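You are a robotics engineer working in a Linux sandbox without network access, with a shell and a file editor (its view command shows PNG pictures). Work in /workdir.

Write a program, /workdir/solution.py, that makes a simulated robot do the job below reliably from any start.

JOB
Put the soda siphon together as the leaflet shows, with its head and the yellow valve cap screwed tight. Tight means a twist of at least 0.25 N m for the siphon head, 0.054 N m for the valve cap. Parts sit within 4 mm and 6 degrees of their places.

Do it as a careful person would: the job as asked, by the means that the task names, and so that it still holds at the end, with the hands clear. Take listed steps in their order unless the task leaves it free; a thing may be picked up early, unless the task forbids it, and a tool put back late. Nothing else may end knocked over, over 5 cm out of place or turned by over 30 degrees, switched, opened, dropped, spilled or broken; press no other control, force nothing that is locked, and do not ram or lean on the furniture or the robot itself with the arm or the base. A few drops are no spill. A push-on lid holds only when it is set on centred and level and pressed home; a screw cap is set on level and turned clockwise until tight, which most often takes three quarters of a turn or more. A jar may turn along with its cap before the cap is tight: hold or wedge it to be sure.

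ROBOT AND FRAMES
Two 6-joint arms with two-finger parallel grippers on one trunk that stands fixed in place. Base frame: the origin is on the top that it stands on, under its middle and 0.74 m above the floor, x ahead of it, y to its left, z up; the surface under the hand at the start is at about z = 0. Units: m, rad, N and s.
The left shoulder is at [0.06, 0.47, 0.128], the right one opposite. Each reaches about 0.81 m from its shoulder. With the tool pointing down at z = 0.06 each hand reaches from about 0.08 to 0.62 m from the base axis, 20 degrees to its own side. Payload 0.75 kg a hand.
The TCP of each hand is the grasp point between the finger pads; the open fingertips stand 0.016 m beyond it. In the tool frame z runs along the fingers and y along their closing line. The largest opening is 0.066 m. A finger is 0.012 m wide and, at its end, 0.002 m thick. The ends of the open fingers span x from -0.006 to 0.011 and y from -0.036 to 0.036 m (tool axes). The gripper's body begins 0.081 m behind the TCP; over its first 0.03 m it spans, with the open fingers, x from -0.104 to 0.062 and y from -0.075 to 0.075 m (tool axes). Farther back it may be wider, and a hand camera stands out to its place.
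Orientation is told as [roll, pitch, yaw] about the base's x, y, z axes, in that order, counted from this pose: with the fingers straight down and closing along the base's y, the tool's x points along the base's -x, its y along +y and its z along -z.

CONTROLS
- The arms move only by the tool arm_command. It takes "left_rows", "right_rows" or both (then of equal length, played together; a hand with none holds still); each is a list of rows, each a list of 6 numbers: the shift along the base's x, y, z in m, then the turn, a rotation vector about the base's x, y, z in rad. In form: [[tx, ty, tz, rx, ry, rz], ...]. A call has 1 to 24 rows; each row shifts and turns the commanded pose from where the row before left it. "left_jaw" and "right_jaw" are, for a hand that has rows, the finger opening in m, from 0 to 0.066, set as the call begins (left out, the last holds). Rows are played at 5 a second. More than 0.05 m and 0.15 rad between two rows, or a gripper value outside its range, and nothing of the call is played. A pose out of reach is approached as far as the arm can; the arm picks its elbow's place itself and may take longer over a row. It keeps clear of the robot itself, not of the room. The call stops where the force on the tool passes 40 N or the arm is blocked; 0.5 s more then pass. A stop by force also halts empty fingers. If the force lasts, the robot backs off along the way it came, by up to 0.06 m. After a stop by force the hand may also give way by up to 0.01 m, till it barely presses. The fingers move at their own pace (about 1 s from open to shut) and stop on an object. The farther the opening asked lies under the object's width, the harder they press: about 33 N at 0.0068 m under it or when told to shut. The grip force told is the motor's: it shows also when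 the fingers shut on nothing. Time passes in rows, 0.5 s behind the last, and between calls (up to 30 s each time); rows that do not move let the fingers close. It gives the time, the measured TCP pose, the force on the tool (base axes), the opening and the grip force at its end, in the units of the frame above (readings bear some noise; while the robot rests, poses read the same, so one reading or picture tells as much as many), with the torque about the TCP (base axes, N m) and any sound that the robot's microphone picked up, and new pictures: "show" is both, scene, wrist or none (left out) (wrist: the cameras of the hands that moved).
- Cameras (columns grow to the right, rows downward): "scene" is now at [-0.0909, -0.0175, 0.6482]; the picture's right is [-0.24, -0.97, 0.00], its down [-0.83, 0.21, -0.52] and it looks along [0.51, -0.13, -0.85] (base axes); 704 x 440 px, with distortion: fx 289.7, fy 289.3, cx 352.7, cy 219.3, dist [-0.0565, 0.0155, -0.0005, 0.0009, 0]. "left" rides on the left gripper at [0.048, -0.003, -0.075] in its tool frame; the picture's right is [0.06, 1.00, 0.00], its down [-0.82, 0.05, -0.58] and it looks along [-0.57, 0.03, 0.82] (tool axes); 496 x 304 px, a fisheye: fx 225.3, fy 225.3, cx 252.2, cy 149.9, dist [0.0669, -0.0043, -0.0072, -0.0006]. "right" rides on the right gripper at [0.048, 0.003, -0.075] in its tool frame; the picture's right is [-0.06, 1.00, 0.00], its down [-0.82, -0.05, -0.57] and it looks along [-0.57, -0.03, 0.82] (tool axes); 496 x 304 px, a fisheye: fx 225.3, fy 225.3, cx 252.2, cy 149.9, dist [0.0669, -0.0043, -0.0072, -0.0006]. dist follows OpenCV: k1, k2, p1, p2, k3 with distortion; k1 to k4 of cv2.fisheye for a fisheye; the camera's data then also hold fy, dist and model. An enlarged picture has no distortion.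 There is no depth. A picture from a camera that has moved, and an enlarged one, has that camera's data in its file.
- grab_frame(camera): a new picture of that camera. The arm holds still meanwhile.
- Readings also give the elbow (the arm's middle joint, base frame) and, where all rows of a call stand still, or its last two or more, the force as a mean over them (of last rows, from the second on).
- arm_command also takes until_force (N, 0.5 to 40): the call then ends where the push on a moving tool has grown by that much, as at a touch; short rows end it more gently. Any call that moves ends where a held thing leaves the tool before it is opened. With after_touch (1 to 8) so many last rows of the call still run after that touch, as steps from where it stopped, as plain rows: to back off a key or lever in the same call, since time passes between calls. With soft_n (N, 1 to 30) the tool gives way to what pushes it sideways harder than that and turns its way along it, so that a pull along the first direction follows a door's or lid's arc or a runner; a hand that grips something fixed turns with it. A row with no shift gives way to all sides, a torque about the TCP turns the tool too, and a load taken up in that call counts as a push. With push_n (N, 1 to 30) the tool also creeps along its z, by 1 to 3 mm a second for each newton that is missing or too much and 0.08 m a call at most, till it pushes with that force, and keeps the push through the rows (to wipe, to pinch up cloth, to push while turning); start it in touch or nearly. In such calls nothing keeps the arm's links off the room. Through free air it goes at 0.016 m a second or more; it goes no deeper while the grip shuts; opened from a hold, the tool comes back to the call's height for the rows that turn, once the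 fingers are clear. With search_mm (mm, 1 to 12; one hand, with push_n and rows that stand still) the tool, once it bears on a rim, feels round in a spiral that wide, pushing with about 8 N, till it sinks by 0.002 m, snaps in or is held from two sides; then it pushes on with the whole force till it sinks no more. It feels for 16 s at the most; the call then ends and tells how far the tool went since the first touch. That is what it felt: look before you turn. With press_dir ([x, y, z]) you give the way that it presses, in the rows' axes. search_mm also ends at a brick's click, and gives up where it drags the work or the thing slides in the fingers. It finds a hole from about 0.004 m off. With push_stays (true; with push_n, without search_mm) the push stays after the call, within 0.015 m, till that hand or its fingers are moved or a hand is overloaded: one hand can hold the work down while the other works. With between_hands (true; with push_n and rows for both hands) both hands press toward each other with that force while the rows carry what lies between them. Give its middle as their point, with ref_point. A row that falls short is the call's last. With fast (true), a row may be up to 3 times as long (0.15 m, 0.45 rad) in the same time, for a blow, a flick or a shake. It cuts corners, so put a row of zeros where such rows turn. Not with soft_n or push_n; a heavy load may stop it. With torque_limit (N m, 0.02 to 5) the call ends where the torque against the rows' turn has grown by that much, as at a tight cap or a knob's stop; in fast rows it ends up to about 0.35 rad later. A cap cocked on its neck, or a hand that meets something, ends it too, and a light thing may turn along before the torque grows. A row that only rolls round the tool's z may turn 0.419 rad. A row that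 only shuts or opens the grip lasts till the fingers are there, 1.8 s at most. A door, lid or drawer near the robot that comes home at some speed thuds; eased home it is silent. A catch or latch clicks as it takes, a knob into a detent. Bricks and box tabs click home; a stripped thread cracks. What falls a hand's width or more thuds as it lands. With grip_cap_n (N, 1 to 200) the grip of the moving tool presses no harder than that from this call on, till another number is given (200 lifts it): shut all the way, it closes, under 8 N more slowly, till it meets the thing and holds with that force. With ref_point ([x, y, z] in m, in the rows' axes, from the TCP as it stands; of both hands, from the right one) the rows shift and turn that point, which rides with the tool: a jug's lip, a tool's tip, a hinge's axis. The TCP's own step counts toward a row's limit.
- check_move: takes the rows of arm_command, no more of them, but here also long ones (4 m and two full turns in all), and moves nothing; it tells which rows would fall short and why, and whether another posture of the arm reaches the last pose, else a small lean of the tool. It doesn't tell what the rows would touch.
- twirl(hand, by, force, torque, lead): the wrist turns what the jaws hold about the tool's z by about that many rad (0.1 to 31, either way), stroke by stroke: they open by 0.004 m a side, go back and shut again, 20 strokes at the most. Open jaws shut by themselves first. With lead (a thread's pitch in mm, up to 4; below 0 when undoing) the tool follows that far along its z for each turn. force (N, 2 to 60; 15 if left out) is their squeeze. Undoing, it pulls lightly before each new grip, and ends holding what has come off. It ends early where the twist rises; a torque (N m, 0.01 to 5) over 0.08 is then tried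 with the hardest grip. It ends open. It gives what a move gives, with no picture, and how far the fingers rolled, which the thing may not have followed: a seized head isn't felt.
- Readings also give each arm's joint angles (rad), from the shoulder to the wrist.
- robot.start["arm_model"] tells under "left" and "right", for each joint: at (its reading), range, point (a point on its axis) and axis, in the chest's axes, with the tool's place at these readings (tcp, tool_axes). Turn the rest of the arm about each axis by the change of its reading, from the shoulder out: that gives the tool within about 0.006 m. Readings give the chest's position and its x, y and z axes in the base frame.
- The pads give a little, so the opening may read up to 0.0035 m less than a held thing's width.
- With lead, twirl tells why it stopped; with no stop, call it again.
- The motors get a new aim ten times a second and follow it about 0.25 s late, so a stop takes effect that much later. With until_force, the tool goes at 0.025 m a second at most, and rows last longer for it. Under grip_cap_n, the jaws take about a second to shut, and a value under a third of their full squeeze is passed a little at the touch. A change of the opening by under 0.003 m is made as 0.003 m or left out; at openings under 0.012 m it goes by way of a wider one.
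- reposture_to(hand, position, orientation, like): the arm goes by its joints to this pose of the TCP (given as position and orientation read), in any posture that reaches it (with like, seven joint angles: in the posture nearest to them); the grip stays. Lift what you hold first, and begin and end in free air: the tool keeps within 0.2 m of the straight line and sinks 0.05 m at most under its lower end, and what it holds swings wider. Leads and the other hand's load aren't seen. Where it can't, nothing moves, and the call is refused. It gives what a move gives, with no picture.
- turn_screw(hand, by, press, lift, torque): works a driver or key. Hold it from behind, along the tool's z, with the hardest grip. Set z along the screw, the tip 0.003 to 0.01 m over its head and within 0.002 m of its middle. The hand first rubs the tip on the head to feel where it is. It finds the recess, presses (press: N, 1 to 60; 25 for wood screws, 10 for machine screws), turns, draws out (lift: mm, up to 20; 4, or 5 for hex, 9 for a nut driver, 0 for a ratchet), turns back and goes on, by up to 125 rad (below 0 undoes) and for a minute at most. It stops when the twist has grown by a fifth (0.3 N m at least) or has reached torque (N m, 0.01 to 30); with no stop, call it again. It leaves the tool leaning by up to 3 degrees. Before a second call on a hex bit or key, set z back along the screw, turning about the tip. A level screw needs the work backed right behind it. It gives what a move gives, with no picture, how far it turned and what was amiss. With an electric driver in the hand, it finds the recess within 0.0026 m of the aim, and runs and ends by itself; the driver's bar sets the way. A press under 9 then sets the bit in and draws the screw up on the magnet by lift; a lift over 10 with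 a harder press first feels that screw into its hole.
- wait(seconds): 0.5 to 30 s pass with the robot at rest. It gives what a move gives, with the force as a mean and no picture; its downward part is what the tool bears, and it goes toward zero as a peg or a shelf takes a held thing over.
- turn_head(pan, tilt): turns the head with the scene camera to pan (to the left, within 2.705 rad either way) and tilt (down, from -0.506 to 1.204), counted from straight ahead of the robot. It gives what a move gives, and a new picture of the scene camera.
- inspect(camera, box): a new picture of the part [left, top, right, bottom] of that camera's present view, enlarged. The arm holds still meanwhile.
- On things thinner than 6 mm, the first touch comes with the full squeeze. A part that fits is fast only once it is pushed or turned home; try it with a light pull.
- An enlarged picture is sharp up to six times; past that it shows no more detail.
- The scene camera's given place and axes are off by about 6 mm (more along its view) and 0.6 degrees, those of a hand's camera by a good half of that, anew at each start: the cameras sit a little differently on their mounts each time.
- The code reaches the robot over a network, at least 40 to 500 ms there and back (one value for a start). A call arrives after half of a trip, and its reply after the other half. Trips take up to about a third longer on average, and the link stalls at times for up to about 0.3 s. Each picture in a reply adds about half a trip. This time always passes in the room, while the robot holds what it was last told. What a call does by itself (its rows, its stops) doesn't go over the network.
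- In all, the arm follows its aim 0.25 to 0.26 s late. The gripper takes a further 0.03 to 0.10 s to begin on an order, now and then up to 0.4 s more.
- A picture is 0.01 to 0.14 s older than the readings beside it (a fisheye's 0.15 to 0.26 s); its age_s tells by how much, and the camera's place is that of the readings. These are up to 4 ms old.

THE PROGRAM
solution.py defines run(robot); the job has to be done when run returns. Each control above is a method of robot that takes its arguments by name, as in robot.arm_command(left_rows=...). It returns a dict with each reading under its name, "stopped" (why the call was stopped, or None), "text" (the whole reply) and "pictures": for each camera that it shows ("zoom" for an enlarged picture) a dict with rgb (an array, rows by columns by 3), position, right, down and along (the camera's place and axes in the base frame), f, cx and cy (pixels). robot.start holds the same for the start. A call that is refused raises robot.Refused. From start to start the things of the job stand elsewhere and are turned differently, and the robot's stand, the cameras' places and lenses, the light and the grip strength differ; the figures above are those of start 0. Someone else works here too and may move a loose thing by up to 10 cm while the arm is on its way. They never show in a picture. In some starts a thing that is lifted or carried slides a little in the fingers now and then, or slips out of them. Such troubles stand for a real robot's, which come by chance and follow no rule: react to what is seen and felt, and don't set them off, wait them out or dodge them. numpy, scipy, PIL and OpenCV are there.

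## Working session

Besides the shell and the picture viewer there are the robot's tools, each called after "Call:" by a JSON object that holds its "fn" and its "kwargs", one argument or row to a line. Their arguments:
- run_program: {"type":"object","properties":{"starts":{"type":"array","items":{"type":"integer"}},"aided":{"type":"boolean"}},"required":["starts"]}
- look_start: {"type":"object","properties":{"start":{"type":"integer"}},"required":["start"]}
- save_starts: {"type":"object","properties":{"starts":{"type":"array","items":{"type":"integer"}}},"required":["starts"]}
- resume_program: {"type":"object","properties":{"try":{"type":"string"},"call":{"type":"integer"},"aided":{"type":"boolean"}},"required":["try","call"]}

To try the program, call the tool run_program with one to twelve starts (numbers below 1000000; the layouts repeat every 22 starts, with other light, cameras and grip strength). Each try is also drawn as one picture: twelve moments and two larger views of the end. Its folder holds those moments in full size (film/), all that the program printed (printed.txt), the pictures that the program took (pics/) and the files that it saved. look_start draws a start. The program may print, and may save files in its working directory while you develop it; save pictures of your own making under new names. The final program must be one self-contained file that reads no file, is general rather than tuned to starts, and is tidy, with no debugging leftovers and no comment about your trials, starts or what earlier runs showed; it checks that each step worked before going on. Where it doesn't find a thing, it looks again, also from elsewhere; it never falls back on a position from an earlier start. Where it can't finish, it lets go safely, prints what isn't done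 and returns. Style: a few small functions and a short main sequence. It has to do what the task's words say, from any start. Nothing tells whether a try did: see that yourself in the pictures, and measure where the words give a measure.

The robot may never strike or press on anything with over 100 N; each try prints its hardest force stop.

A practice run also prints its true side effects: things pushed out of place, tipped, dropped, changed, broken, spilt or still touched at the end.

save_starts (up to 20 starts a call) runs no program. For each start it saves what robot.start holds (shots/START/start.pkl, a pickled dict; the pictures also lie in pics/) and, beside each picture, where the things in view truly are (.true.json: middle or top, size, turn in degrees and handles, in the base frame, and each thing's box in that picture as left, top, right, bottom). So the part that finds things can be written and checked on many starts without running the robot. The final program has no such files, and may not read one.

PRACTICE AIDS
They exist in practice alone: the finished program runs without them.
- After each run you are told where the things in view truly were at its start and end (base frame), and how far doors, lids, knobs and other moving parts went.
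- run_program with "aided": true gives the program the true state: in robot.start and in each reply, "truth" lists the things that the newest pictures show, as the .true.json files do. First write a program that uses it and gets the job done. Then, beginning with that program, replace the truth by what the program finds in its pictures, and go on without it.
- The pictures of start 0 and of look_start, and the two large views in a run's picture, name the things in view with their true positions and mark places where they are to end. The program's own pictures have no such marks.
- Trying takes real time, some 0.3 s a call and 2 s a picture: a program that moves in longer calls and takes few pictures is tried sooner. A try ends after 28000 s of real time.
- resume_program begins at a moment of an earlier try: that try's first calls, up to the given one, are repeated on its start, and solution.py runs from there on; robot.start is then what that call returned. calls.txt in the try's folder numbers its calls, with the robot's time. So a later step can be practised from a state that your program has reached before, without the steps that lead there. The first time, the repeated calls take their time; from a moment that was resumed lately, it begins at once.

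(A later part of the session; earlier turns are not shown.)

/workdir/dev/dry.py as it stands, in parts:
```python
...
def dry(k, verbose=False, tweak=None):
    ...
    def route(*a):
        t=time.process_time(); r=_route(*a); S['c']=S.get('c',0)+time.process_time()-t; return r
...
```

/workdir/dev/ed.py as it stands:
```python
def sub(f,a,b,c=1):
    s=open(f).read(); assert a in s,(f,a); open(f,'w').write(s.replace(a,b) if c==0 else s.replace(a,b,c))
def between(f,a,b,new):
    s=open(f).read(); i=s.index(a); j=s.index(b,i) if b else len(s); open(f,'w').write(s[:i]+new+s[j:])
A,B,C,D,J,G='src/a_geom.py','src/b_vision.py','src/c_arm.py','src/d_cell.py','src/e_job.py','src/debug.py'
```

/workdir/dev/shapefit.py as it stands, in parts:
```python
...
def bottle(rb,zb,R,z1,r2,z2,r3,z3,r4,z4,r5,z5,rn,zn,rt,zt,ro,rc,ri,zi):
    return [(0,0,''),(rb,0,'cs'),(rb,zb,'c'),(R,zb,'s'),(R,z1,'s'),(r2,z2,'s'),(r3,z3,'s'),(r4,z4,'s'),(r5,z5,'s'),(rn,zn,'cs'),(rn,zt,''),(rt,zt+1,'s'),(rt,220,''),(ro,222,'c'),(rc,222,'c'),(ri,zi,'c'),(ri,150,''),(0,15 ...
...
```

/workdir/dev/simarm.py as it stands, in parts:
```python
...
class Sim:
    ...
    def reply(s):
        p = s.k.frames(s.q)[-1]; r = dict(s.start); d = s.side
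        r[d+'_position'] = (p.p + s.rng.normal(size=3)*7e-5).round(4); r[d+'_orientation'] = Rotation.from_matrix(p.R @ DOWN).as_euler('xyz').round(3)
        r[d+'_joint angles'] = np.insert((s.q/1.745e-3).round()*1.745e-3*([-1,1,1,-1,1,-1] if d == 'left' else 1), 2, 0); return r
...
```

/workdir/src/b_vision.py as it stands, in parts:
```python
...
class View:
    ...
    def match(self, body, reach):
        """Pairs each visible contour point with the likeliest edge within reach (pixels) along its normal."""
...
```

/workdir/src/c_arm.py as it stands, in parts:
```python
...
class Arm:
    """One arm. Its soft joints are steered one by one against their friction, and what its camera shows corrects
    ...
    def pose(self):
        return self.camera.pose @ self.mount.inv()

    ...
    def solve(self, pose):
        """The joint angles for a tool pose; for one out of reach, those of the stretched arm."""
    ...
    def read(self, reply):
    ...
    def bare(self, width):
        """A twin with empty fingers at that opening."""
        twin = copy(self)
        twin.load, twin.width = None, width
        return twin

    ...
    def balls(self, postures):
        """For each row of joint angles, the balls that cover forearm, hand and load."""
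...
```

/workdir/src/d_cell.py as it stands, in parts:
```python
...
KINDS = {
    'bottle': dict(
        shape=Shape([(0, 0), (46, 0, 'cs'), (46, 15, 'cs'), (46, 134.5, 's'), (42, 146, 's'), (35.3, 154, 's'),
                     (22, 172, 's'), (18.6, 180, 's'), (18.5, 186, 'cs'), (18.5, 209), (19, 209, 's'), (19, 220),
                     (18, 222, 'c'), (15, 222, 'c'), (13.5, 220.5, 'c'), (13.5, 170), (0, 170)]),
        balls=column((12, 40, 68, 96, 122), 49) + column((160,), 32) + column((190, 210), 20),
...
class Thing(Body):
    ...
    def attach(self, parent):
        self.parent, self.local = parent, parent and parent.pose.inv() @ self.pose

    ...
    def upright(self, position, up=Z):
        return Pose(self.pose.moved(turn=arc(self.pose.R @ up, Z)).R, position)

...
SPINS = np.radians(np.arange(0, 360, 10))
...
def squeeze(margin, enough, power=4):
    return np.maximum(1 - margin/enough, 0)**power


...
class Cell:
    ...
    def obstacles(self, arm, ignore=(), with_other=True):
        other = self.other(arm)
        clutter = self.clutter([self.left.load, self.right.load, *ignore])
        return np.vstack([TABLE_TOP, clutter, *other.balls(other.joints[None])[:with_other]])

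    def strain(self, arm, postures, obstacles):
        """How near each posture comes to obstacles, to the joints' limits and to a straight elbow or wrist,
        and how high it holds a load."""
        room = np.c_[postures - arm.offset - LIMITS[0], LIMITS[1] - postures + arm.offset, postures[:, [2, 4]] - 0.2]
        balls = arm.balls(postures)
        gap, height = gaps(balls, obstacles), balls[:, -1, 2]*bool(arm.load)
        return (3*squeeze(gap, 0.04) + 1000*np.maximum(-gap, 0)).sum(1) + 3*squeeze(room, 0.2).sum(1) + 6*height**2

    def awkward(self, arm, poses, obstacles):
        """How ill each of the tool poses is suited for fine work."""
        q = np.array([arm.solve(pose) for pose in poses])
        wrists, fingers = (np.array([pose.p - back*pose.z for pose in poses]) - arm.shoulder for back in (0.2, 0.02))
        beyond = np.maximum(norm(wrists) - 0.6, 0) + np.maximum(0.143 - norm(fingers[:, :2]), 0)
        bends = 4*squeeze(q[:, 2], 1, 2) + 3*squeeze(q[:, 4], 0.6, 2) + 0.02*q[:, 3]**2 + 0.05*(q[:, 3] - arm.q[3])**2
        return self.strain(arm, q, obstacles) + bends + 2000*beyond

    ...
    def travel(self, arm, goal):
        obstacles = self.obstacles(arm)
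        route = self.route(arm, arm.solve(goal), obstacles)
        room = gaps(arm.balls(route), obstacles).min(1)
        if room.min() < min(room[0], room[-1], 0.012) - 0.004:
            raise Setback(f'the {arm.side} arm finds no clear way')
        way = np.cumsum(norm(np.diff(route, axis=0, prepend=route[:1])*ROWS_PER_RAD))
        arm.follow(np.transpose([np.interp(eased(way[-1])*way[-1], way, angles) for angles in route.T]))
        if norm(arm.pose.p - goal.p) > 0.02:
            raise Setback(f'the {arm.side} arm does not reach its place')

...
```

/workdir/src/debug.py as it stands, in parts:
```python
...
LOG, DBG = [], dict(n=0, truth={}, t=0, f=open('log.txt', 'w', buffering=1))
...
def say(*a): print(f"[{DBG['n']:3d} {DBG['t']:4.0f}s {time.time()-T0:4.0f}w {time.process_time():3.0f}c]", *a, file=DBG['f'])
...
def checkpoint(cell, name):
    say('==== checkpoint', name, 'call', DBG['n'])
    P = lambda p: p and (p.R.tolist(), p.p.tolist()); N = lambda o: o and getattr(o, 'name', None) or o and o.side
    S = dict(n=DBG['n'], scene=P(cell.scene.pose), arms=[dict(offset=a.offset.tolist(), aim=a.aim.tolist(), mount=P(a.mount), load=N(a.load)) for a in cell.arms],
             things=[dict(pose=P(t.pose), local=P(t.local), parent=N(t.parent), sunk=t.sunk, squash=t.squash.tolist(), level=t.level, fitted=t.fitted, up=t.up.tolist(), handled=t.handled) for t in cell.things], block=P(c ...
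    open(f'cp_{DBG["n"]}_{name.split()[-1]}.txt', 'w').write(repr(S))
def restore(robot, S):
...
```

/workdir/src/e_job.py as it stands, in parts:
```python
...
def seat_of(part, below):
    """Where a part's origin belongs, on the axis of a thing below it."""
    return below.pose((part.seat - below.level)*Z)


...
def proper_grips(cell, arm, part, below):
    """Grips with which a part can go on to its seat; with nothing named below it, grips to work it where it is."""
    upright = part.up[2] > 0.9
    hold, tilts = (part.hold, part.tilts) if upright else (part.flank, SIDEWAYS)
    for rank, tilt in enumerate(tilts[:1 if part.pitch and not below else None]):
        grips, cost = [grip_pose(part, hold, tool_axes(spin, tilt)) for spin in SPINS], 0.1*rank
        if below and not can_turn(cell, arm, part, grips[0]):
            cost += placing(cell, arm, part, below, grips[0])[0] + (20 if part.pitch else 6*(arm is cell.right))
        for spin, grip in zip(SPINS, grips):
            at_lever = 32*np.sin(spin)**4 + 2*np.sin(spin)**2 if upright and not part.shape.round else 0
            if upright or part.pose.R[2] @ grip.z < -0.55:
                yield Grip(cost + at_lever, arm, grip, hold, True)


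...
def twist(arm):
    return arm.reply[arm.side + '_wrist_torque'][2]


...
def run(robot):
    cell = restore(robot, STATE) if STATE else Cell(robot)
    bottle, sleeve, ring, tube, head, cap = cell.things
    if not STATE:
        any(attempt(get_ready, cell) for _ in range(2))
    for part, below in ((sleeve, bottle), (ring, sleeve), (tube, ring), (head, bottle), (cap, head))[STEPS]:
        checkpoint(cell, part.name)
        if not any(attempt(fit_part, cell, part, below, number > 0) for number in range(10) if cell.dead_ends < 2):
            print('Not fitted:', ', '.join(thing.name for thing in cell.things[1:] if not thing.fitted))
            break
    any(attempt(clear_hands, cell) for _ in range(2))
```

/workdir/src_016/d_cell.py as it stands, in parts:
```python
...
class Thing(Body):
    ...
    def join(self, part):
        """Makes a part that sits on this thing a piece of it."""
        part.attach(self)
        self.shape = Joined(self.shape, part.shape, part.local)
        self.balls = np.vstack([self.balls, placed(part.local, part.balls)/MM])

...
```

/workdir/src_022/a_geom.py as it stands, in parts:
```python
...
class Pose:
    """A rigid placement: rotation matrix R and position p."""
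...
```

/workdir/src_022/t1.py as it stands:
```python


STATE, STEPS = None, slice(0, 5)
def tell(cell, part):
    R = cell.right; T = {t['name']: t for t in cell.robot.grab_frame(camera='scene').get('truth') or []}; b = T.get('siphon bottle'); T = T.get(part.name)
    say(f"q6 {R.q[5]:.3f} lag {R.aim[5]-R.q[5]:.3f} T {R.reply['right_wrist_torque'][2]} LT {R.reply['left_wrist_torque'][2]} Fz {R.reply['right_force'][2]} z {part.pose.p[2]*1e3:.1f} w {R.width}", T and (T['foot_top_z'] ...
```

```bash
cd /workdir; cat src/debug.py; cat dev/dry.py; cat dev/dryall.py; cat dev/drydrop.py; nproc; ls runs
```

```text
# ================================================================ DEBUG
import pickle, time, os, traceback
np.set_printoptions(precision=2, suppress=True, linewidth=200)
CASES = []
LOG, DBG = [], dict(n=0, truth={}, t=0, f=open('log.txt', 'w', buffering=1))
NAMES = {'bottle': 'siphon bottle'}
T0 = time.time()
def say(*a): print(f"[{DBG['n']:3d} {DBG['t']:4.0f}s {time.time()-T0:4.0f}w {time.process_time():3.0f}c]", *a, file=DBG['f'])
class Rec:
    def __init__(s, robot):
        s.robot, s.start, s.Refused = robot, robot.start, robot.Refused; s.note(robot.start)
    def note(s, r):
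        for t in r.get('truth') or []: DBG['truth'][t['name']] = dict(t, n=DBG['n'])
        DBG['t'] = r.get('time', DBG['t'])
    def __getattr__(s, name):
        if name.startswith('__'): raise AttributeError(name)
        def f(**k):
            DBG['n'] += 1
            r = getattr(s.robot, name)(**k); s.note(r)
            LOG.append((name, k, {a: b for a, b in r.items() if a != 'pictures'}))
            extra = [l[:230] for l in r['text'].split('\n') if l and not l.startswith(('left_', 'right_', 'chest', 'head pan', 'time', 'truth')) and 'joints allow' not in l and 'stops so far' not in l]
            if name not in ('inspect', 'turn_head', 'grab_frame') and (extra or r['stopped']): say('   !!', name, r['stopped'], extra)
            return r
        return f
    def __reduce__(s): return (str, ('robot',))
def tru(thing):
    t = DBG['truth'].get(NAMES.get(thing.name, thing.name))
    return t and f"true {np.array(t['centre'])*1e3} z{t['foot_top_z']} tilt {t['tilt']} yaw {t['yaw']} @{t['n']}"
def est(thing):
    z = thing.shape.corners[:, 1]
    return f"{thing.name} est {np.round(thing.pose([0, 0, (z.min()+z.max())/2])*1e3, 1)} tilt {np.degrees(arc(Z, thing.pose.z))[:2]}"
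def draw(view, body, name, text):
    im = (255*(view.rgb/255.)**0.7).astype(np.uint8)[..., ::-1].copy()
    m = view.match(body, 2)
    for p, e, c in zip(view.project(body.pose(m.points)), misfit(m), m.weights) if m.body else ():
        cv2.circle(im, tuple(int(v) for v in np.round(p*16)), 16, (0, 255, 0) if abs(e) < 1.2 and c > .2 else (255, 0, 255), -1, cv2.LINE_AA, 4)
    cv2.putText(im, text, (3, 16), 0, 0.55, (0, 255, 255), 2)
    cv2.imwrite(name, im, [cv2.IMWRITE_JPEG_QUALITY, 85])
_search = search
def search(view, body, doubt, lean):
    DBG['deep'] = DBG.get('deep', 0) + 1
    try: M = _search(view, body, doubt, lean)
    finally: DBG['deep'] -= 1
    hits, m = M.score, M if M.body else None
    name = getattr(body, 'name', 'fingers').split()[-1]
    d = norm(m.body.pose(m.points.mean(0)) - body.pose(m.points.mean(0)))*1e3 if m and len(m.points) else -1
    if m: DBG.setdefault('seen', []).append(f"{view.eye.name[0]}.{name[:3]} {hits*100:.0f}/{m and len(m.points) or 0} d{d:.1f}")
    if m: draw(view, m.body, f"o{DBG['n']:03d}_{view.eye.name}_{name}.jpg", f"{DBG['n']} {view.eye.name} {name} {hits:.2f}")
    return M
_merge = merge
def merge(matches, match, priors):
    r = _merge(matches, match, priors)
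    if len(r) == len(matches): DBG['seen'].append(f'ODDS {match.view.eye.name[0]}.{match.body.name.split()[-1]}')
    return r
def mid(thing):
    if thing.name == 'bottle': return thing.pose([0, 0, .111])*1e3
    z = thing.shape.corners[:, 1]; return thing.pose([0, 0, (z.min()+z.max())/2])*1e3
_observe = Cell.observe
def observe(self, cameras, things, *a, **k):
    DBG['seen'] = []; r = _observe(self, cameras, things, *a, **k); s = ''
    for t in things[-1:]:
        T = DBG['truth'].get(NAMES.get(t.name, t.name)); B = DBG['truth'].get('siphon bottle')
        if t is self.bottle and len(things) > 1: continue
        s += f" | {np.round(mid(t) - (self.bottle.pose.p*1e3 if self.bottle.pose else 0), 1)} tilt {np.degrees(arc(Z, t.pose.z))[:2].round(1)}"
        if T and B: s += f" true {np.array(T['centre'])*1e3 - np.array(B['centre'])*[1e3, 1e3, 0]} {T['tilt']} y{T['yaw']}"
    say('  see', ', '.join(DBG['seen']), s, *[f'off{np.degrees(a.offset).round(1)}' for a in self.arms if a.camera is cameras[0]])
    return r
Cell.observe = observe
_locate = Cell.locate
def locate(self, camera, thing):
    DBG['seen'] = []; r = _locate(self, camera, thing); T = DBG['truth'].get(NAMES.get(thing.name, thing.name))
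    say('  locate', ', '.join(DBG['seen']), r and (mid(thing).round(0), round(np.degrees(np.arctan2(thing.pose.R[1, 0], thing.pose.R[0, 0])) - 90)), T and (np.array(T['centre'])*1e3, T['yaw']))
    return r
Cell.locate = locate
_follow, _glide = Arm.follow, Arm.glide
def follow(self, path):
    start = self.pose
    try: _follow(self, path)
    finally:
        goal = self.frames(path[-1])[-1]; e = self.pose - goal
        say(f"{self.side} move by {((goal.p-start.p)*1e3).round(0)} to {(goal.p*1e3).round(0)} err {(e[:3]*1e3).round(1)} {np.degrees(e[3:]).round(1)} q {self.q} w {self.width}")
_drive = Arm.drive
def drive(self, aims):
    _drive(self, aims); DBG.setdefault('trace', []).append((self.pose, 0))
Arm.drive = drive
def glide(self, goal, point=np.zeros(3), *a, **k):
    DBG['trace'] = []; start = self.pose(point); ok = _glide(self, goal, point, *a, **k)
    e = np.array([p(point) - goal(point) for p, _ in DBG['trace']]).reshape(-1, 3)*1e3; al = unit(goal(point) - start)
    side = norm(e - np.outer(e @ al, al))
    say(f"{self.side} glide by {((goal(point)-start)*1e3).round(1)} err {((self.pose(point)-goal(point))*1e3).round(1)} {np.degrees((self.pose-goal)[3:]).round(1)} left {' '.join(f'{v:.0f}' for v in -e @ al)} side {' '.join(f'{v:.1f}' for v in side)} F {self.reply[self.side+'_force']} w {self.width}")
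    return ok
Arm.follow, Arm.glide = follow, glide
_jaws = Arm.jaws
def jaws(self, opening, **k):
    _jaws(self, opening, **k); say(self.side, 'jaws', opening, k, '->', self.width, self.reply[self.side + '_gripper_force'])
Arm.jaws = jaws
def checkpoint(cell, name):
    say('==== checkpoint', name, 'call', DBG['n'])
    P = lambda p: p and (p.R.tolist(), p.p.tolist()); N = lambda o: o and getattr(o, 'name', None) or o and o.side
    S = dict(n=DBG['n'], scene=P(cell.scene.pose), arms=[dict(offset=a.offset.tolist(), aim=a.aim.tolist(), mount=P(a.mount), load=N(a.load)) for a in cell.arms],
             things=[dict(pose=P(t.pose), local=P(t.local), parent=N(t.parent), sunk=t.sunk, squash=t.squash.tolist(), level=t.level, fitted=t.fitted, up=t.up.tolist(), handled=t.handled) for t in cell.things], block=P(cell.block))
    open(f'cp_{DBG["n"]}_{name.split()[-1]}.txt', 'w').write(repr(S))
def restore(robot, S):
    robot.start = dict(robot.wait(seconds=.5), pictures={c: robot.grab_frame(camera=c)['pictures'][c] for c in ('left', 'right')})
    cell = Cell(robot); P = lambda p: p and Pose(*p); cell.scene.pose = P(S['scene'])
    N = {None: None, 'left': cell.left, 'right': cell.right, **{t.name: t for t in cell.things}}
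    for t, s in zip(cell.things, S['things']): t.pose, t.local, t.parent, t.sunk, t.squash = P(s['pose']), P(s['local']), N[s['parent']], s['sunk'], np.array(s['squash']); t.level, t.fitted, t.up, t.handled = s['level'], s['fitted'], np.array(s.get('up', Z)), s.get('handled', s['fitted']); t.held = t.hold
    cell.block = P(S.get('block')) or cell.block
    for a, s in zip(cell.arms, S['arms']):
        a.offset, a.aim, a.mount, a.load = np.array(s['offset']), np.array(s['aim']), P(s['mount']), N[s['load']]; a.read(robot.start)
    DBG['n'] += S['n']
    return cell
_run = run
def run(robot):
    pickle.dump(dict(robot.start), open('start.pkl', 'wb'))
    try: _run(Rec(robot))
    except Exception: say(traceback.format_exc()); print(traceback.format_exc()[-600:])
    finally:
        pickle.dump(LOG, open('log.pkl', 'wb'))
"""Kinematic dry run of the job on saved starts: reports the least clearances of all moves."""
import sys, json, glob, pickle, inspect, numpy as np
from multiprocessing import Pool
SRC=''.join(open(f'/workdir/src/{n}.py').read() for n in ('a_geom','b_vision','c_arm','d_cell','e_job'))
def box(a,b,c,n=5):
    g=np.stack(np.meshgrid(*[np.linspace(*s,max(2,int(abs(s[1]-s[0])/12)+1)) for s in (a,b,c)]),-1).reshape(-1,3); return g
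def STACK():
    f=sys._getframe(1); r=[]
    while f: r.append(f.f_code.co_name); f=f.f_back
    return r
def dry(k, verbose=False, tweak=None):
    G=dict(STATE=None,STEPS=slice(0,5),say=lambda *a:None,tell=lambda *a:None,checkpoint=lambda *a:None)
    exec(SRC,G); g=type('g',(),{}); [setattr(g,a,staticmethod(b) if callable(b) and not isinstance(b,type) else b) for a,b in G.items() if not a.startswith('__')]
    Pose,Arm,Cell,Z=g.Pose,g.Arm,g.Cell,g.Z
    start=pickle.load(open(f'/workdir/shots/{k}/start.pkl','rb'))
    T={}
    for f in glob.glob(f'/workdir/shots/{k}/pics/*.true.json'):
        t=json.load(open(f)); t=t['things'] if isinstance(t,dict) else t; T.update({x['name']:x for x in t})
    T['bottle']=T['siphon bottle']; T.setdefault('drying block',dict(T['sealing ring']))
    class R:
        def turn_head(s,**k): return start
        def wait(s,**k): return start
    R.start=start
    S=dict(cell=None,res={},t=0,strokes=0)
    G['lead']=lambda q,w: np.zeros(6)
    HAND=np.vstack([box((-22,22),(-75,75),(-72,-108)),box((-28,28),(-28,28),(-81,-230)),box((-104,-40),(-23,23),(-81,-125)),box((35,62),(-9,9),(-70,-100))])*1e-3
    F=g.FINGER.astype(float); F=np.vstack([F[i]+(F[j]-F[i])*s for i in range(len(F)) for j in range(i) for s in (0,.25,.5,.75,1)])*1e-3
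    def pts(arm):
        fr=arm.frames(arm.q); f=F+[0,arm.width/2,0]
        P=[fr[5](np.vstack([HAND,f,f*[1,-1,1]])), fr[2](box((-28,28),(-28,28),(0,-300))*1e-3), fr[0](g.rotation(arm.q[1]*g.Y).dot(box((-25,45),(-45,45),(50,320)).T).T*1e-3)]
        return np.vstack(P)
    def frame(n): t=T[n]; return Pose(g.rotation(np.radians(t['yaw'])*Z),[*t['centre'][:2],0])
    def sdbox(p,h): d=np.abs(p)-h; return g.norm(np.maximum(d,0))+np.minimum(d.max(1),0)
    from scipy.spatial import cKDTree
    def record(arm):
        cell=S['cell']; fs=[f for f in STACK()[2:14]]
        lab=[f for f in fs if f not in ('send','drive','follow','move','glide','<genexpr>','attempt','run','dry','fit_part','<module>','mapstar','worker','_bootstrap','_launch','__init__','job','<listcomp>','<lambda>')][:3]
        part=S.get('part'); P=pts(arm); out={}
        if arm.load and 'travel' in lab:
            c=arm.load.shape.corners; P=np.vstack([P,arm.load.pose(np.vstack([np.c_[c[:,0]*np.cos(a),c[:,0]*np.sin(a),c[:,1]] for a in np.arange(0,6.2,.8)]))])
        trav='travel' in lab
        if trav and arm.load: S.setdefault('hi',{}).setdefault(arm.load.name.split()[-1],[]).append(arm.load.pose.p[2])
        if trav or 'get_ready' in lab: out['table']=P[:,2].min()
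        else: out['table']=P[:len(HAND),2].min()
        B=sdbox(frame('drying block').inv()(P if trav else P[:len(HAND)]),[.105,.04,.034]); out['block']=B.min()
        L=frame('leaflet').inv()(P); out['leaflet']=np.maximum(np.maximum(np.abs(L[:,0])-.21,L[:,2]-.265),(np.abs(L[:,1])-.096*(1-L[:,2]/.265))*.94).min()
        out['mast']=(g.norm(P[:,None]-g.ROBOT[:12,:3])-g.ROBOT[:12,3]).min()
        out['arm']=cKDTree(pts(cell.other(arm))).query(P)[0].min()
        for t in cell.things:
            if t.pose and t is not arm.load:
                own=(t is part or t.parent and (part is None or True) and not trav or t is cell.bottle and not trav)
                Q=P[:len(HAND)] if own and not trav else P
                b=g.placed(t.pose,np.array(t.balls)); out[t.name.split()[-1]]=(g.norm(Q[:,None]-b[:,:3])-b[:,3]).min()
        out['limit']=(np.minimum(arm.q-g.LIMITS[0],g.LIMITS[1]-arm.q).min()-.02)*.3
        if 'make_room' in lab[:1]: out={n:v for n,v in out.items() if n in ('mast','arm','leaflet','limit')}
        for n,v in out.items():
            key=(part and part.name.split()[-1],arm.side[0],'<'.join(lab),n)
            S['res'][key]=min(S['res'].get(key,9),v)
    def send(self,aims,**o):
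        for a in aims:
            if np.abs(a-self.q).max()>1e-9 or self.side+'_jaw' in o:
                self.q=self.aim=np.array(a,float); self.camera.pose=self.frames(self.q)[-1]@self.mount
                if self.load: self.load.follow()
                record(self)
            S['t']+=.2
        if self.side+'_jaw' in o:
            w=o[self.side+'_jaw']; self.width=w or S['w']
        self.reply={'stopped':None,self.side+'_wrist_torque':[0,0,0]}; return True
    Arm.send=send; Arm.calibrate=lambda s:None
    def glide(self,goal,*a,**k):
        self.follow(self.line(self.joints,goal,.02)); return g.norm(self.pose.p-goal.p)
    Arm.glide=glide
    _clamp=G['clamp']
    def clamp(arm,part,*a): S['w']=part.width-.001; _clamp(arm,part,*a)
    G['clamp']=clamp
    def stroke(arm,part):
        arm.roll(G['STROKE']-arm.aim[5],.3); S['strokes']+=1; return S['strokes']%3==0
    G['stroke']=stroke
    Cell.observe=lambda s,c,things,*a,**k:[(0,t) for t in things]
    def locate(self,cam,thing,*a):
        t=T[thing.name]; thing.pose=Pose(g.rotation(np.radians(t['yaw']+90)*Z),[*t['centre'][:2],thing.level])
        return True
    Cell.locate=locate
    _init=Cell.__init__
    def init(s,r): S['cell']=s; _init(s,r); Arm.read=lambda *a:None
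    Cell.__init__=init
    _fit=G['fit_part']
    def fit_part(cell,part,*a): S['part']=part; _fit(cell,part,*a)
    G['fit_part']=fit_part
    msgs=[]; G['print']=lambda *a: msgs.append(' '.join(map(str,a)))
    if tweak: tweak(G,T,S)
    import time; t0=time.process_time(); _route=Cell.route
    def route(*a):
        t=time.process_time(); r=_route(*a); S['c']=S.get('c',0)+time.process_time()-t; return r
    Cell.route=route
    G['run'](R())
    b=S['cell'].bottle.pose.p[:2]-T['bottle']['centre'][:2]
    s=f"{k}: t{S['t']:.0f} cpu {time.process_time()-t0:.0f} route {S['c']:.0f} bottle moved {np.round(b*1e3)} {msgs} "+' '.join(f'{n}:{len(v)}/{np.mean(v)*1e3:.0f}/{max(v)*1e3:.0f}' for n,v in S.get('hi',{}).items())
    for key,v in S['res'].items():
        if v<LIM and not (key[3]=='limit' and v>0): s+=f"\n      {key[0]} {key[1]} {key[2]} {key[3]} {v*1e3:.0f}"
    return s
LIM=float(sys.argv[1])*1e-3 if len(sys.argv)>1 and __name__=='__main__' else .01
if __name__=='__main__':
    ks=[int(a) for a in sys.argv[2:]] or list(range(22))
    with Pool(2) as p:
        for s in p.imap(dry,ks): print(s,flush=True)
import sys; sys.path.insert(0,'/workdir/dev')
import dry, numpy as np, time
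from multiprocessing import Pool
np.set_printoptions(precision=2,suppress=True,linewidth=200)
dry.LIM=.008
def job(k):
    out=[]
    def tweak(G,T,S):
        G['say']=lambda *a: out.append(f"{S['part'].name.split()[-1]} {a[1]:.0f}:"+'/'.join(f"{x[0][0]}{x[1]:.0f}{'@%.1f'%x[4] if x[3] else 'M'}" for x in a[2])) if a[0]=='grips' else None
    s=dry.dry(k,tweak=tweak)
    return s+'\n   '+', '.join(o for o in out if '@-1.' not in o or '/' in o)
with Pool(2) as p:
    for s in p.imap(job,[int(a) for a in sys.argv[1:]] or range(22)): print(s,flush=True)
"""Dry runs with a part dropped to a random place: python3 dev/drydrop.py part(1-5) seeds..."""
import sys; sys.path.insert(0,'/workdir/dev')
import dry, numpy as np, time
from multiprocessing import Pool
np.set_printoptions(precision=2,suppress=True,linewidth=200)
dry.LIM=-.001
FIX={1000:(13,(.074,.056),np.arctan2(.47,.88)),1001:(4,(.072,-.32),np.pi/2)}
def job(a):
    n,seed=a; out=[]; rng=np.random.default_rng(seed*7+n); k=FIX[seed][0] if seed in FIX else int(rng.integers(22))
    def tweak(G,T,S):
        Pose,Cell,Z,norm,rot=G['Pose'],G['Cell'],G['Z'],G['norm'],G['Rotation']
        G['say']=lambda *a: out.append(f"{a[1]:.0f}:"+'/'.join(f"{x[0][0]}{x[1]:.0f}{'@%.1f'%x[4] if x[3] else 'M%d'%(x[2]*1e3)}" for x in a[2])) if a[0]=='grips' else None
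        G['STEPS']=slice(n-1,n); true={}
        def settle(t,R,xy):
            twins=[*t.twins(True),*t.twins(False)][::1]; twins=[w for w in twins if w.sunk==-1 and not (t.name=='riser tube' and abs(w.up[2])>.1)]
            f=(lambda w: abs(w.up[2]-R[2,2])) if t.shape.round else (lambda w: norm(w.up-R[2]))
            w=min(twins,key=f); up=w.up if not t.shape.round else np.r_[G['unit'](R[2,:2])*norm(w.up[:2]),w.up[2]]
            err=np.degrees(norm(G['arc'](R@up,Z))); R=G['rotation'](G['arc'](R@up,Z))@R
            true[t.name]=(Pose(R,[*xy,w.level]),up,w.level); return err
        _loc=Cell.locate
        def locate(s,cam,t):
            if t.name not in true: return _loc(s,cam,t)
            t.pose,t.up,t.level=true[t.name]; t.sunk=-1.; return True
        Cell.locate=locate
        _travel=Cell.travel
        def travel(s,arm,goal):
            t=arm.load
            if t and t.name not in true:
                cl=s.clutter([t])
                while 1:
                    tilt,roll=t.falls[0 if t.name=='riser tube' or rng.random()<.5 else rng.integers(len(t.falls))]
                    spin=rng.uniform(0,6.28); xy=np.array([rng.normal(.2,.11),rng.normal(.1 if n<4 else -.15,.17)])
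                    if seed in FIX: xy,spin=np.array(FIX[seed][1]),FIX[seed][2]; tilt,roll=t.falls[0]
                    R=rot.from_euler('ZYZ',[spin,*np.radians([tilt,roll])]).as_matrix(); xy=xy-R[:2,2]*np.mean(t.balls,0)[2]*1e-3
                    settle(t,R,xy)
                    if seed in FIX or xy[0]>-.06 and G['gaps'](G['placed'](true[t.name][0],t.balls),cl).min()>-.002: break
                out.append(f"DROP {tilt},{roll} at {xy} spin {np.degrees(spin):.0f} gap {G['gaps'](G['placed'](true[t.name][0],t.balls),cl).min()*1e3:.0f}")
                arm.width=0; raise G['Setback']('dropped')
            _travel(s,arm,goal)
        Cell.travel=travel
        _let=G['let_go']
        def let_go(arm,t,d):
            if not t.pose:
                P=arm.pose@S['local']; e=settle(t,P.R,P.p[:2]); out.append(f"PUT {P.p} tilt {np.degrees(np.arccos(P.R[2,2])):.0f} off {e:.0f}")
            _let(arm,t,d)
        G['let_go']=let_go
        _put=G['put_down']
        def put_down(cell,arm): S['local']=arm.load.local; _put(cell,arm)
        G['put_down']=put_down
        G['shows_on_bottle']=lambda cell,t,b: t.name not in true or S.get('on')
        _set=G['set_on']
        def set_on(*a): _set(*a); S['on']=1
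        G['set_on']=set_on
        _sv=G['survey']
        def survey(cell,part,below):
            if not cell.bottle.pose:
                _sv(cell,part,below)
                for t in cell.things[1:n]: t.pose=Pose(np.eye(3),cell.bottle.pose.p+t.seat*Z); t.sunk=-1.; t.level=t.seat; t.fitted=True; t.attach(cell.bottle)
            else: _sv(cell,part,below)
        G['survey']=survey
    try: s=dry.dry(k,tweak=tweak)
    except Exception:
        import traceback; s=traceback.format_exc()[-700:]
    s=s.replace("Setback: ","").replace("'dropped.', ","").replace(' has to be taken anew.','').replace("'the ","'")
    return f'#{seed} '+', '.join([o for o in out[1:] if not o.startswith('0:l')][:12])+'\n   '+s[:600]
if __name__=='__main__':
    with Pool(2) as p:
        for s in p.imap(job,[(int(n),int(a)) for n in sys.argv[1] for a in sys.argv[2:]]): print(s,flush=True)
2
003_start3
004_start3
005_start3
006_start0
006_start1
006_start10
006_start11
006_start12
006_start2
006_start4
006_start5
006_start6
006_start7
006_start8
006_start9
007_start3
008_start3
009_start3
010_start3
011_start3
012_start3
013_start3
014_start3
015_start3
016_start3
016_start5
018_start11
018_start118
018_start13
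018_start4
019_start13
019_start5
020_start13
021_start23
021_start24
021_start26
021_start29
021_start30
021_start43
022_start24
022_start26
022_start30
022_start35
023_start26
024_start26
025_start45
025_start47
```

```bash
cd /workdir; cp -r src src_026pre; cat > /tmp/e1.py <<'EOF'
exec(open('dev/ed.py').read())
import re
s=open(J).read()
s=''.join(l for l in s.splitlines(True) if not re.match(r'\s+(say|tell|checkpoint)\(',l))
s=s.replace("    cell = restore(robot, STATE) if STATE else Cell(robot)\n","    cell = Cell(robot)\n")
s=s.replace("    if not STATE:\n        any(attempt(get_ready","    any(attempt(get_ready")
s=s.replace("for part, below in ((sleeve, bottle), (ring, sleeve), (tube, ring), (head, bottle), (cap, head))[STEPS]:","for part, below in (sleeve, bottle), (ring, sleeve), (tube, ring), (head, bottle), (cap, head):")
open(J,'w').write(s)
# debug hooks
sub(G,"_run = run\n",'''def gripword(g): return f"{g.arm.side[0]}{g.cost:.0f}" + (f"@{np.arccos(-0.999*g.pose.z[2])*np.sign(-g.pose.R[2, 0]):.1f}" if g.proper else f"M{g.hold*1e3:.0f}")
_choose = choose_grip
def choose_grip(cell, arms, part, below=None):
    g = _choose(cell, arms, part, below); say('grip', part.name, gripword(g), 'up', part.up); return g
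_seated = is_seated
def is_seated(cell, part):
    e = part.pose - part.upright(seat_of(part, cell.bottle)); say('seated', e[:3]*1e3, e[3:]); return _seated(cell, part)
_roll = Arm.roll
def roll(self, angle, pace, *a, **k):
    r = _roll(self, angle, pace, *a, **k); say(f'roll {angle:.2f} q6 {self.q[5]:.3f} lag {self.aim[5]-self.q[5]:.3f} T {twist(self)}', r); return r
Arm.roll = roll
_pull = pull_tight
def pull_tight(arm, part):
    n = len(LOG); r = _pull(arm, part); say(f'pull q6 {arm.q[5]:.3f}', [l[2]['right_wrist_torque'][2] for l in LOG[n:]], r); return r
_wind = wind_back
def tell(part):
    R = DBG['cell'].right; T = DBG['truth'].get(part.name); b = DBG['truth'].get('siphon bottle')
    say(f"q6 {R.q[5]:.3f} T {R.reply['right_wrist_torque'][2]} LT {R.reply['left_wrist_torque'][2]} Fz {R.reply['right_force'][2]} z {part.pose.p[2]*1e3:.1f} w {R.width}", T and (T['foot_top_z'], T['yaw'], T['tilt']) or '', b and b['yaw'])
def wind_back(arm, part): tell(part); _wind(arm, part)
_tighten = tighten
def tighten(cell, arm, part, below): checkpoint(cell, 'held'); _tighten(cell, arm, part, below); tell(part)
_attempt = attempt
def attempt(action, *arguments):
    def loud(*a):
        try: action(*a)
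        except Setback as s: say('SETBACK', s); raise
    return _attempt(loud, *arguments)
_fit = fit_part
def fit_part(cell, part, below, afresh):
    if part.name in list(KINDS)[1:][STEPS]:
        if not afresh: checkpoint(cell, part.name)
        _fit(cell, part, below, afresh)
_ready, _Cell = get_ready, Cell
def get_ready(cell): STATE or _ready(cell)
def Cell(robot):
    DBG['cell'] = restore(robot, STATE) if STATE else _Cell(robot); return DBG['cell']
_run = run
''')
sub(G,"cell = Cell(robot); P = lambda p: p and Pose(*p)","cell = _Cell(robot); P = lambda p: p and Pose(*p)")
open('src/t1.py','w').write("\n\nSTATE, STEPS = None, slice(0, 5)\n")
sub('dev/dry.py',"    def fit_part(cell,part,*a): S['part']=part; _fit(cell,part,*a)\n","""    def fit_part(cell,part,*a):
        S['part']=part
        if part in cell.things[1:][G['STEPS']]: _fit(cell,part,*a)
    _ch=G['choose_grip']
    def choose_grip(cell,arms,part,below=None):
        g=_ch(cell,arms,part,below)
        if part is not cell.bottle or g.cost>15: G['say'](f"{part.name.split()[-1]} {g.arm.side[0]}{g.cost:.0f}" + (f"@{np.arccos(-0.999*g.pose.z[2])*np.sign(-g.pose.R[2, 0]):.1f}" if g.proper else f"M{g.hold*1e3:.0f}"))
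        return g
    G['choose_grip']=choose_grip
""")
between('dev/dryall.py',"        G['say']=","    s=dry.dry","        G['say']=out.append\n")
sub('dev/dryall.py',"', '.join(o for o in out if '@-1.' not in o or '/' in o)","', '.join(out)")
between('dev/drydrop.py',"        G['say']=","        G['STEPS']","        G['say']=lambda s: out.append(s.split()[1] if s[:3]!='bot' else s)\n")
sub('dev/drydrop.py',"[o for o in out[1:] if not o.startswith('0:l')][:12]","out[1:13]")
sub(D,"+ 6*height**2","+ 2*height**2")
sub(D,"3*squeeze(gap, 0.04) + 1000*np.maximum(-gap, 0)).sum(1)","3*squeeze(gap, 0.04) + 1000*np.maximum(-gap, 0)).sum(1)")
EOF
python3 /tmp/e1.py; ./build.sh src/e_job.py src/t1.py src/debug.py; export OMP_NUM_THREADS=1 OPENBLAS_NUM_THREADS=1; time python3 dev/dryall.py 13 14 4 7 1 3
```

```text
1537 solution.py
13: t425 cpu 82 route 58 bottle moved [-40. -60.] [] sleeve:48/145/302 ring:41/130/276 tube:45/307/455 head:46/126/283 cap:66/134/309
   sleeve l0@0.6, ring l3@0.6, tube l0@0.8, head r3@0.6, head r3@0.0, cap r7@0.0
14: t404 cpu 77 route 54 bottle moved [10. 15.] [] sleeve:50/142/302 ring:43/128/263 tube:41/303/463 head:77/109/269 cap:69/131/305
      sleeve l travel<set_on<stack bottle 6
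   sleeve l0@0.6, ring l3@0.6, tube l0@1.0, head r6@0.0, head r3@0.0, cap r22@0.0
4: t444 cpu 87 route 62 bottle moved [ 10. -20.] [] sleeve:47/145/302 ring:41/130/263 tube:40/287/464 head:34/133/279 cap:63/133/310
   sleeve l0@0.6, ring l3@0.6, tube l0@0.9, head r3@0.6, head r3@0.6, head r3@-0.0, cap r4@0.0
7: t431 cpu 83 route 58 bottle moved [  5. -30.] [] sleeve:39/156/302 ring:37/133/266 tube:39/293/462 head:83/116/275 cap:69/132/307
   sleeve l1@0.6, ring l3@0.6, tube l0@0.9, head r2@0.0, head r3@0.0, cap r4@0.0
1: t383 cpu 68 route 48 bottle moved [-0.  0.] [] sleeve:43/151/302 ring:46/127/263 tube:48/282/456 head:37/138/273 cap:59/139/308
   sleeve l0@0.6, ring l3@0.6, tube l0@0.9, head r2@0.0, cap r4@0.0
3: t376 cpu 69 route 49 bottle moved [-0. -0.] [] sleeve:46/147/302 ring:46/129/275 tube:47/299/456 head:44/130/277 cap:58/132/303
      sleeve l travel<set_on<stack bottle 7
   sleeve l0@0.6, ring l3@0.6, tube l0@0.9, head r2@0.0, cap r4@0.0
real	3m58.359s
user	7m45.045s
sys	0m1.591s
```

```bash
cd /workdir; grep -n "say(\|tell(\|checkpoint(\|STATE\|STEPS" src/e_job.py | head; grep -n "height\*\*2" src/d_cell.py; tail -12 src/e_job.py
```

```text
254:        return (3*squeeze(gap, 0.04) + 1000*np.maximum(-gap, 0)).sum(1) + 3*squeeze(room, 0.2).sum(1) + 2*height**2

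def run(robot):
    cell = Cell(robot)
    bottle, sleeve, ring, tube, head, cap = cell.things
    any(attempt(get_ready, cell) for _ in range(2))
    for part, below in (sleeve, bottle), (ring, sleeve), (tube, ring), (head, bottle), (cap, head):
        if not any(attempt(fit_part, cell, part, below, number > 0) for number in range(10) if cell.dead_ends < 2):
            print('Not fitted:', ', '.join(thing.name for thing in cell.things[1:] if not thing.fitted))
            break
    any(attempt(clear_hands, cell) for _ in range(2))
```

```bash
cd /workdir; cat > /tmp/e2.py <<'EOF'
exec(open('dev/ed.py').read())
sub(D,"route = self.route(arm, arm.solve(goal), obstacles)","route = self.route(arm, arm.solve(goal), obstacles + [0, 0, 0, 0.008])")
sub(J,"for spin in SPINS], 0.1*rank","for spin in SPINS], 0.3*rank")
EOF
python3 /tmp/e2.py; cat > /tmp/c14.py <<'EOF'
import sys; sys.path.insert(0,'/workdir/dev')
import dry, numpy as np
np.set_printoptions(precision=3,suppress=True,linewidth=200)
def tweak(G,T,S):
    G['STEPS']=slice(4,5); _c=G['choose_grip']
    def ch(cell,arms,part,below=None):
        g=_c(cell,arms,part,below)
        if part.name=='valve cap':
            print(g.cost,part.pose.p,cell.bottle.pose.p,cell.things[4].pose.p)
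            arm=g.arm.bare(part.opening); ob=cell.obstacles(arm,[part],False)
            for back in (0,.03,.06):
                p=G['backed'](part.pose@g.pose,back); q=arm.solve(p); print(back,q,cell.awkward(arm,[p],ob),G['gaps'](arm.balls(q[None]),ob)[0]*1e3)
        return g
    G['choose_grip']=ch
    _sv=G['survey']; Pose=G['Pose']
    def survey(cell,part,below):
        _sv(cell,part,below)
        for t in cell.things[1:5]: t.pose=Pose(np.eye(3),cell.bottle.pose.p+t.seat*G['Z']); t.sunk=-1.; t.level=t.seat; t.fitted=True; t.attach(cell.bottle)
    G['survey']=survey
print(dry.dry(14,tweak=tweak))
EOF
export OMP_NUM_THREADS=1 OPENBLAS_NUM_THREADS=1; python3 /tmp/c14.py
```

```text
21.685546879444026 [ 0.126 -0.345  0.   ] [ 0.118 -0.08   0.   ] [ 0.118 -0.08   0.205]
0 [ 1.085 -0.459  2.775  0.     0.825 -0.049] [14.034] [ 91.484 117.977 160.766  34.389  28.235  25.069  30.469  -1.378  75.699  67.969  39.749  66.15   88.95    4.061  13.005  12.448   4.066  17.479  16.977]
0.03 [ 1.085 -0.584  2.699  0.     1.026 -0.049] [4.301] [111.67  130.28  166.233  58.503  53.556  51.054  55.34   20.742  91.345  89.334  65.113  89.156 115.737  18.671  16.849  28.875  22.961  21.111  32.66 ]
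0.06 [ 1.085 -0.666  2.608  0.     1.199 -0.049] [3.351] [134.554 145.041 173.307  87.229  80.659  79.013  84.655  41.469 108.354 115.214  87.026 115.632 144.804  25.938  35.256  54.095  29.848  38.727  57.113]
14: t117 cpu 23 route 15 bottle moved [0. 0.] [] cap:61/170/315
```

```bash
cd /workdir; ./build.sh src/e_job.py src/t1.py src/debug.py
```

```text
1537 solution.py
```

Call:
{"fn": "run_program", "kwargs": {
  "starts": [224,227,233,234,241,221]
}}

```text
start 224: the program ran to its end; ended at 1625 s after 1029 calls; force stops 0; side effects: none; picture: runs/026_start224/film.png
truly, at the start (base frame, m): siphon bottle middle [0.141, -0.037, 0.111], turned -110.0 degrees; neck sleeve middle [0.162, 0.261, 0.034], turned -73.0 degrees; sealing ring middle [0.182, 0.194, 0.035], turned -73.0 degrees; riser tube middle [0.203, 0.127, 0.108], turned -73.0 degrees; siphon head middle [0.123, -0.144, 0.036], turned -84.0 degrees; valve cap middle [0.017, -0.304, 0.009], turned -53.0 degrees; leaflet middle [0.414, -0.347, 0.133], turned -71.0 degrees; drying block middle [0.182, 0.194, 0.017], turned -73.0 degrees
truly, at the end (base frame, m): siphon bottle middle [0.132, -0.064, 0.111], turned -107.0 degrees; neck sleeve middle [0.132, -0.064, 0.199], turned -47.0 degrees; sealing ring middle [0.131, -0.064, 0.228], turned -57.0 degrees; riser tube middle [0.131, -0.064, 0.147], turned 13.0 degrees; siphon head middle [0.131, -0.064, 0.241], turned -61.0 degrees; valve cap middle [0.132, -0.064, 0.275], turned 97.0 degrees; leaflet middle [0.414, -0.347, 0.133], turned -71.0 degrees; drying block middle [0.181, 0.194, 0.017], turned -73.0 degrees
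Setback: the riser tube does not go down into its place.
Setback: the riser tube is not seen in its place.

start 227: the program ran to its end; ended at 1357 s after 807 calls; force stops 0; side effects: none; picture: runs/026_start227/film.png
truly, at the start (base frame, m): siphon bottle middle [0.121, -0.024, 0.111], turned -115.0 degrees; neck sleeve middle [0.026, 0.245, 0.034], turned -99.0 degrees; sealing ring middle [0.015, 0.176, 0.035], turned -99.0 degrees; riser tube middle [0.004, 0.107, 0.108], turned -99.0 degrees; siphon head middle [0.076, -0.207, 0.036], turned -100.0 degrees; valve cap middle [0.086, -0.272, 0.009], turned -117.0 degrees; leaflet middle [0.395, -0.38, 0.133], turned -76.0 degrees
truly, at the end (base frame, m): siphon bottle middle [0.13, -0.052, 0.111], turned -129.0 degrees; neck sleeve middle [0.129, -0.052, 0.199], turned -156.0 degrees; sealing ring middle [0.128, -0.051, 0.228], turned -126.0 degrees; riser tube middle [0.128, -0.052, 0.147], turned -119.0 degrees; siphon head middle [0.128, -0.051, 0.241], turned -126.0 degrees; valve cap middle [0.13, -0.052, 0.275], turned 12.0 degrees; leaflet middle [0.395, -0.38, 0.133], turned -76.0 degrees

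start 233: the program ran to its end; ended at 1559 s after 906 calls; force stops 0; side effects: none; picture: runs/026_start233/film.png
truly, at the start (base frame, m): siphon bottle middle [0.204, -0.001, 0.111], turned -122.0 degrees; neck sleeve middle [0.159, 0.25, 0.034], turned -127.0 degrees; sealing ring middle [0.116, 0.195, 0.035], turned -127.0 degrees; riser tube middle [0.074, 0.139, 0.108], turned -127.0 degrees; siphon head middle [0.185, -0.209, 0.036], turned -50.0 degrees; valve cap middle [0.119, -0.331, 0.009], turned -61.0 degrees; leaflet middle [0.394, -0.349, 0.133], turned -80.0 degrees; drying block middle [0.116, 0.195, 0.017], turned -127.0 degrees
truly, at the end (base frame, m): siphon bottle middle [0.171, -0.06, 0.111], turned -127.0 degrees; neck sleeve middle [0.17, -0.06, 0.2], turned -21.0 degrees; sealing ring middle [0.169, -0.06, 0.228], turned -29.0 degrees; riser tube middle [0.169, -0.06, 0.147], turned -113.0 degrees; siphon head middle [0.17, -0.062, 0.241], turned -26.0 degrees; valve cap middle [0.171, -0.06, 0.275], turned 88.0 degrees; leaflet middle [0.394, -0.349, 0.133], turned -80.0 degrees; drying block middle [0.116, 0.195, 0.017], turned -127.0 degrees
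Setback: the siphon head is not where it was seen.
Setback: the siphon head is not where it was seen.
Setback: the siphon head has to be taken anew.

start 234: the program ran to its end; ended at 1640 s after 977 calls; force stops 1, the hardest at 48 N; side effects: none; picture: runs/026_start234/film.png
truly, at the start (base frame, m): siphon bottle middle [0.118, -0.08, 0.111], turned -74.0 degrees; neck sleeve middle [0.213, 0.255, 0.034], turned -120.0 degrees; sealing ring middle [0.178, 0.195, 0.035], turned -120.0 degrees; riser tube middle [0.143, 0.134, 0.108], turned -120.0 degrees; siphon head middle [0.102, -0.209, 0.036], turned -97.0 degrees; valve cap middle [0.126, -0.345, 0.009], turned -55.0 degrees; leaflet middle [0.39, -0.359, 0.133], turned -73.0 degrees; drying block middle [0.178, 0.195, 0.017], turned -120.0 degrees
truly, at the end (base frame, m): siphon bottle middle [0.118, -0.08, 0.111], turned -74.0 degrees; neck sleeve middle [0.118, -0.081, 0.2], turned -36.0 degrees; sealing ring middle [0.119, -0.081, 0.228], turned -38.0 degrees; riser tube middle [0.12, -0.081, 0.147], turned -126.0 degrees; siphon head middle [0.102, -0.209, 0.036], turned -97.0 degrees; valve cap middle [0.126, -0.345, 0.009], turned -55.0 degrees; leaflet middle [0.39, -0.359, 0.133], turned -73.0 degrees; drying block middle [0.179, 0.193, 0.017], turned -120.0 degrees
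Setback: the riser tube is not seen in its place.
Setback: the riser tube is not where it was seen.
Setback: the riser tube is not where it was seen.
Setback: the riser tube is nowhere to be seen.
Setback: the riser tube is not where it was seen.
Setback: the left arm was stopped (stopped in row 16 (left hand): the force on the tool passed its limit at 48 N (the readings are from after the stop); the commanded pose is now the measured one).
Setback: the riser tube is not where it was seen.
Setback: the riser tube is not where it was seen.
Setback: the riser tube is not where it was seen.
Setback: the riser tube is not where it was seen.
Not fitted: riser tube, siphon head, valve cap

start 241: the program ran to its end; ended at 1497 s after 854 calls; force stops 0; side effects: none; picture: runs/026_start241/film.png
truly, at the start (base frame, m): siphon bottle middle [0.134, 0.002, 0.111], turned -110.0 degrees; neck sleeve middle [0.076, 0.261, 0.034], turned -61.0 degrees; sealing ring middle [0.109, 0.199, 0.035], turned -61.0 degrees; riser tube middle [0.143, 0.138, 0.108], turned -61.0 degrees; siphon head middle [0.088, -0.197, 0.036], turned -41.0 degrees; valve cap middle [0.011, -0.287, 0.009], turned -129.0 degrees; drying block middle [0.109, 0.199, 0.017], turned -61.0 degrees; leaflet middle [0.401, -0.361, 0.133], turned -87.0 degrees
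truly, at the end (base frame, m): siphon bottle middle [0.132, -0.056, 0.111], turned -111.0 degrees; neck sleeve middle [0.131, -0.056, 0.2], turned -115.0 degrees; sealing ring middle [0.131, -0.056, 0.228], turned -79.0 degrees; riser tube middle [0.13, -0.056, 0.147], turned -72.0 degrees; siphon head middle [0.13, -0.055, 0.241], turned -119.0 degrees; valve cap middle [0.132, -0.056, 0.275], turned -17.0 degrees; leaflet middle [0.401, -0.361, 0.133], turned -87.0 degrees; drying block middle [0.109, 0.2, 0.017], turned -61.0 degrees
Setback: the bottle is not where it was seen.

start 221: the program ran to its end; ended at 2043 s after 1229 calls; force stops 0; side effects: none; picture: runs/026_start221/film.png
truly, at the start (base frame, m): siphon bottle middle [0.185, -0.062, 0.111], turned -73.0 degrees; neck sleeve middle [0.275, 0.202, 0.034], turned -108.0 degrees; sealing ring middle [0.253, 0.136, 0.035], turned -108.0 degrees; riser tube middle [0.231, 0.069, 0.108], turned -108.0 degrees; siphon head middle [0.033, -0.127, 0.036], turned -62.0 degrees; valve cap middle [0.144, -0.235, 0.009], turned -66.0 degrees; drying block middle [0.253, 0.136, 0.017], turned -108.0 degrees; leaflet middle [0.374, -0.405, 0.133], turned -70.0 degrees
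truly, at the end (base frame, m): siphon bottle middle [0.185, -0.052, 0.111], turned -78.0 degrees; neck sleeve middle [0.185, -0.052, 0.2], turned -16.0 degrees; sealing ring middle [0.185, -0.051, 0.228], turned -10.0 degrees; riser tube middle [0.185, -0.052, 0.147], turned -150.0 degrees; siphon head middle [0.184, -0.053, 0.241], turned -57.0 degrees; valve cap middle [0.185, -0.052, 0.275], turned 67.0 degrees; leaflet middle [0.374, -0.405, 0.133], turned -70.0 degrees; drying block middle [0.253, 0.136, 0.017], turned -108.0 degrees
Setback: the sealing ring is not seen in its place.
Setback: the left arm does not reach its place.
Setback: the riser tube does not go down into its place.
Setback: the riser tube does not go down into its place.
Setback: the riser tube does not go down into its place.
Setback: the valve cap is not where it was seen.
Setback: the valve cap is not where it was seen.
Setback: the fingers missed the valve cap.
```

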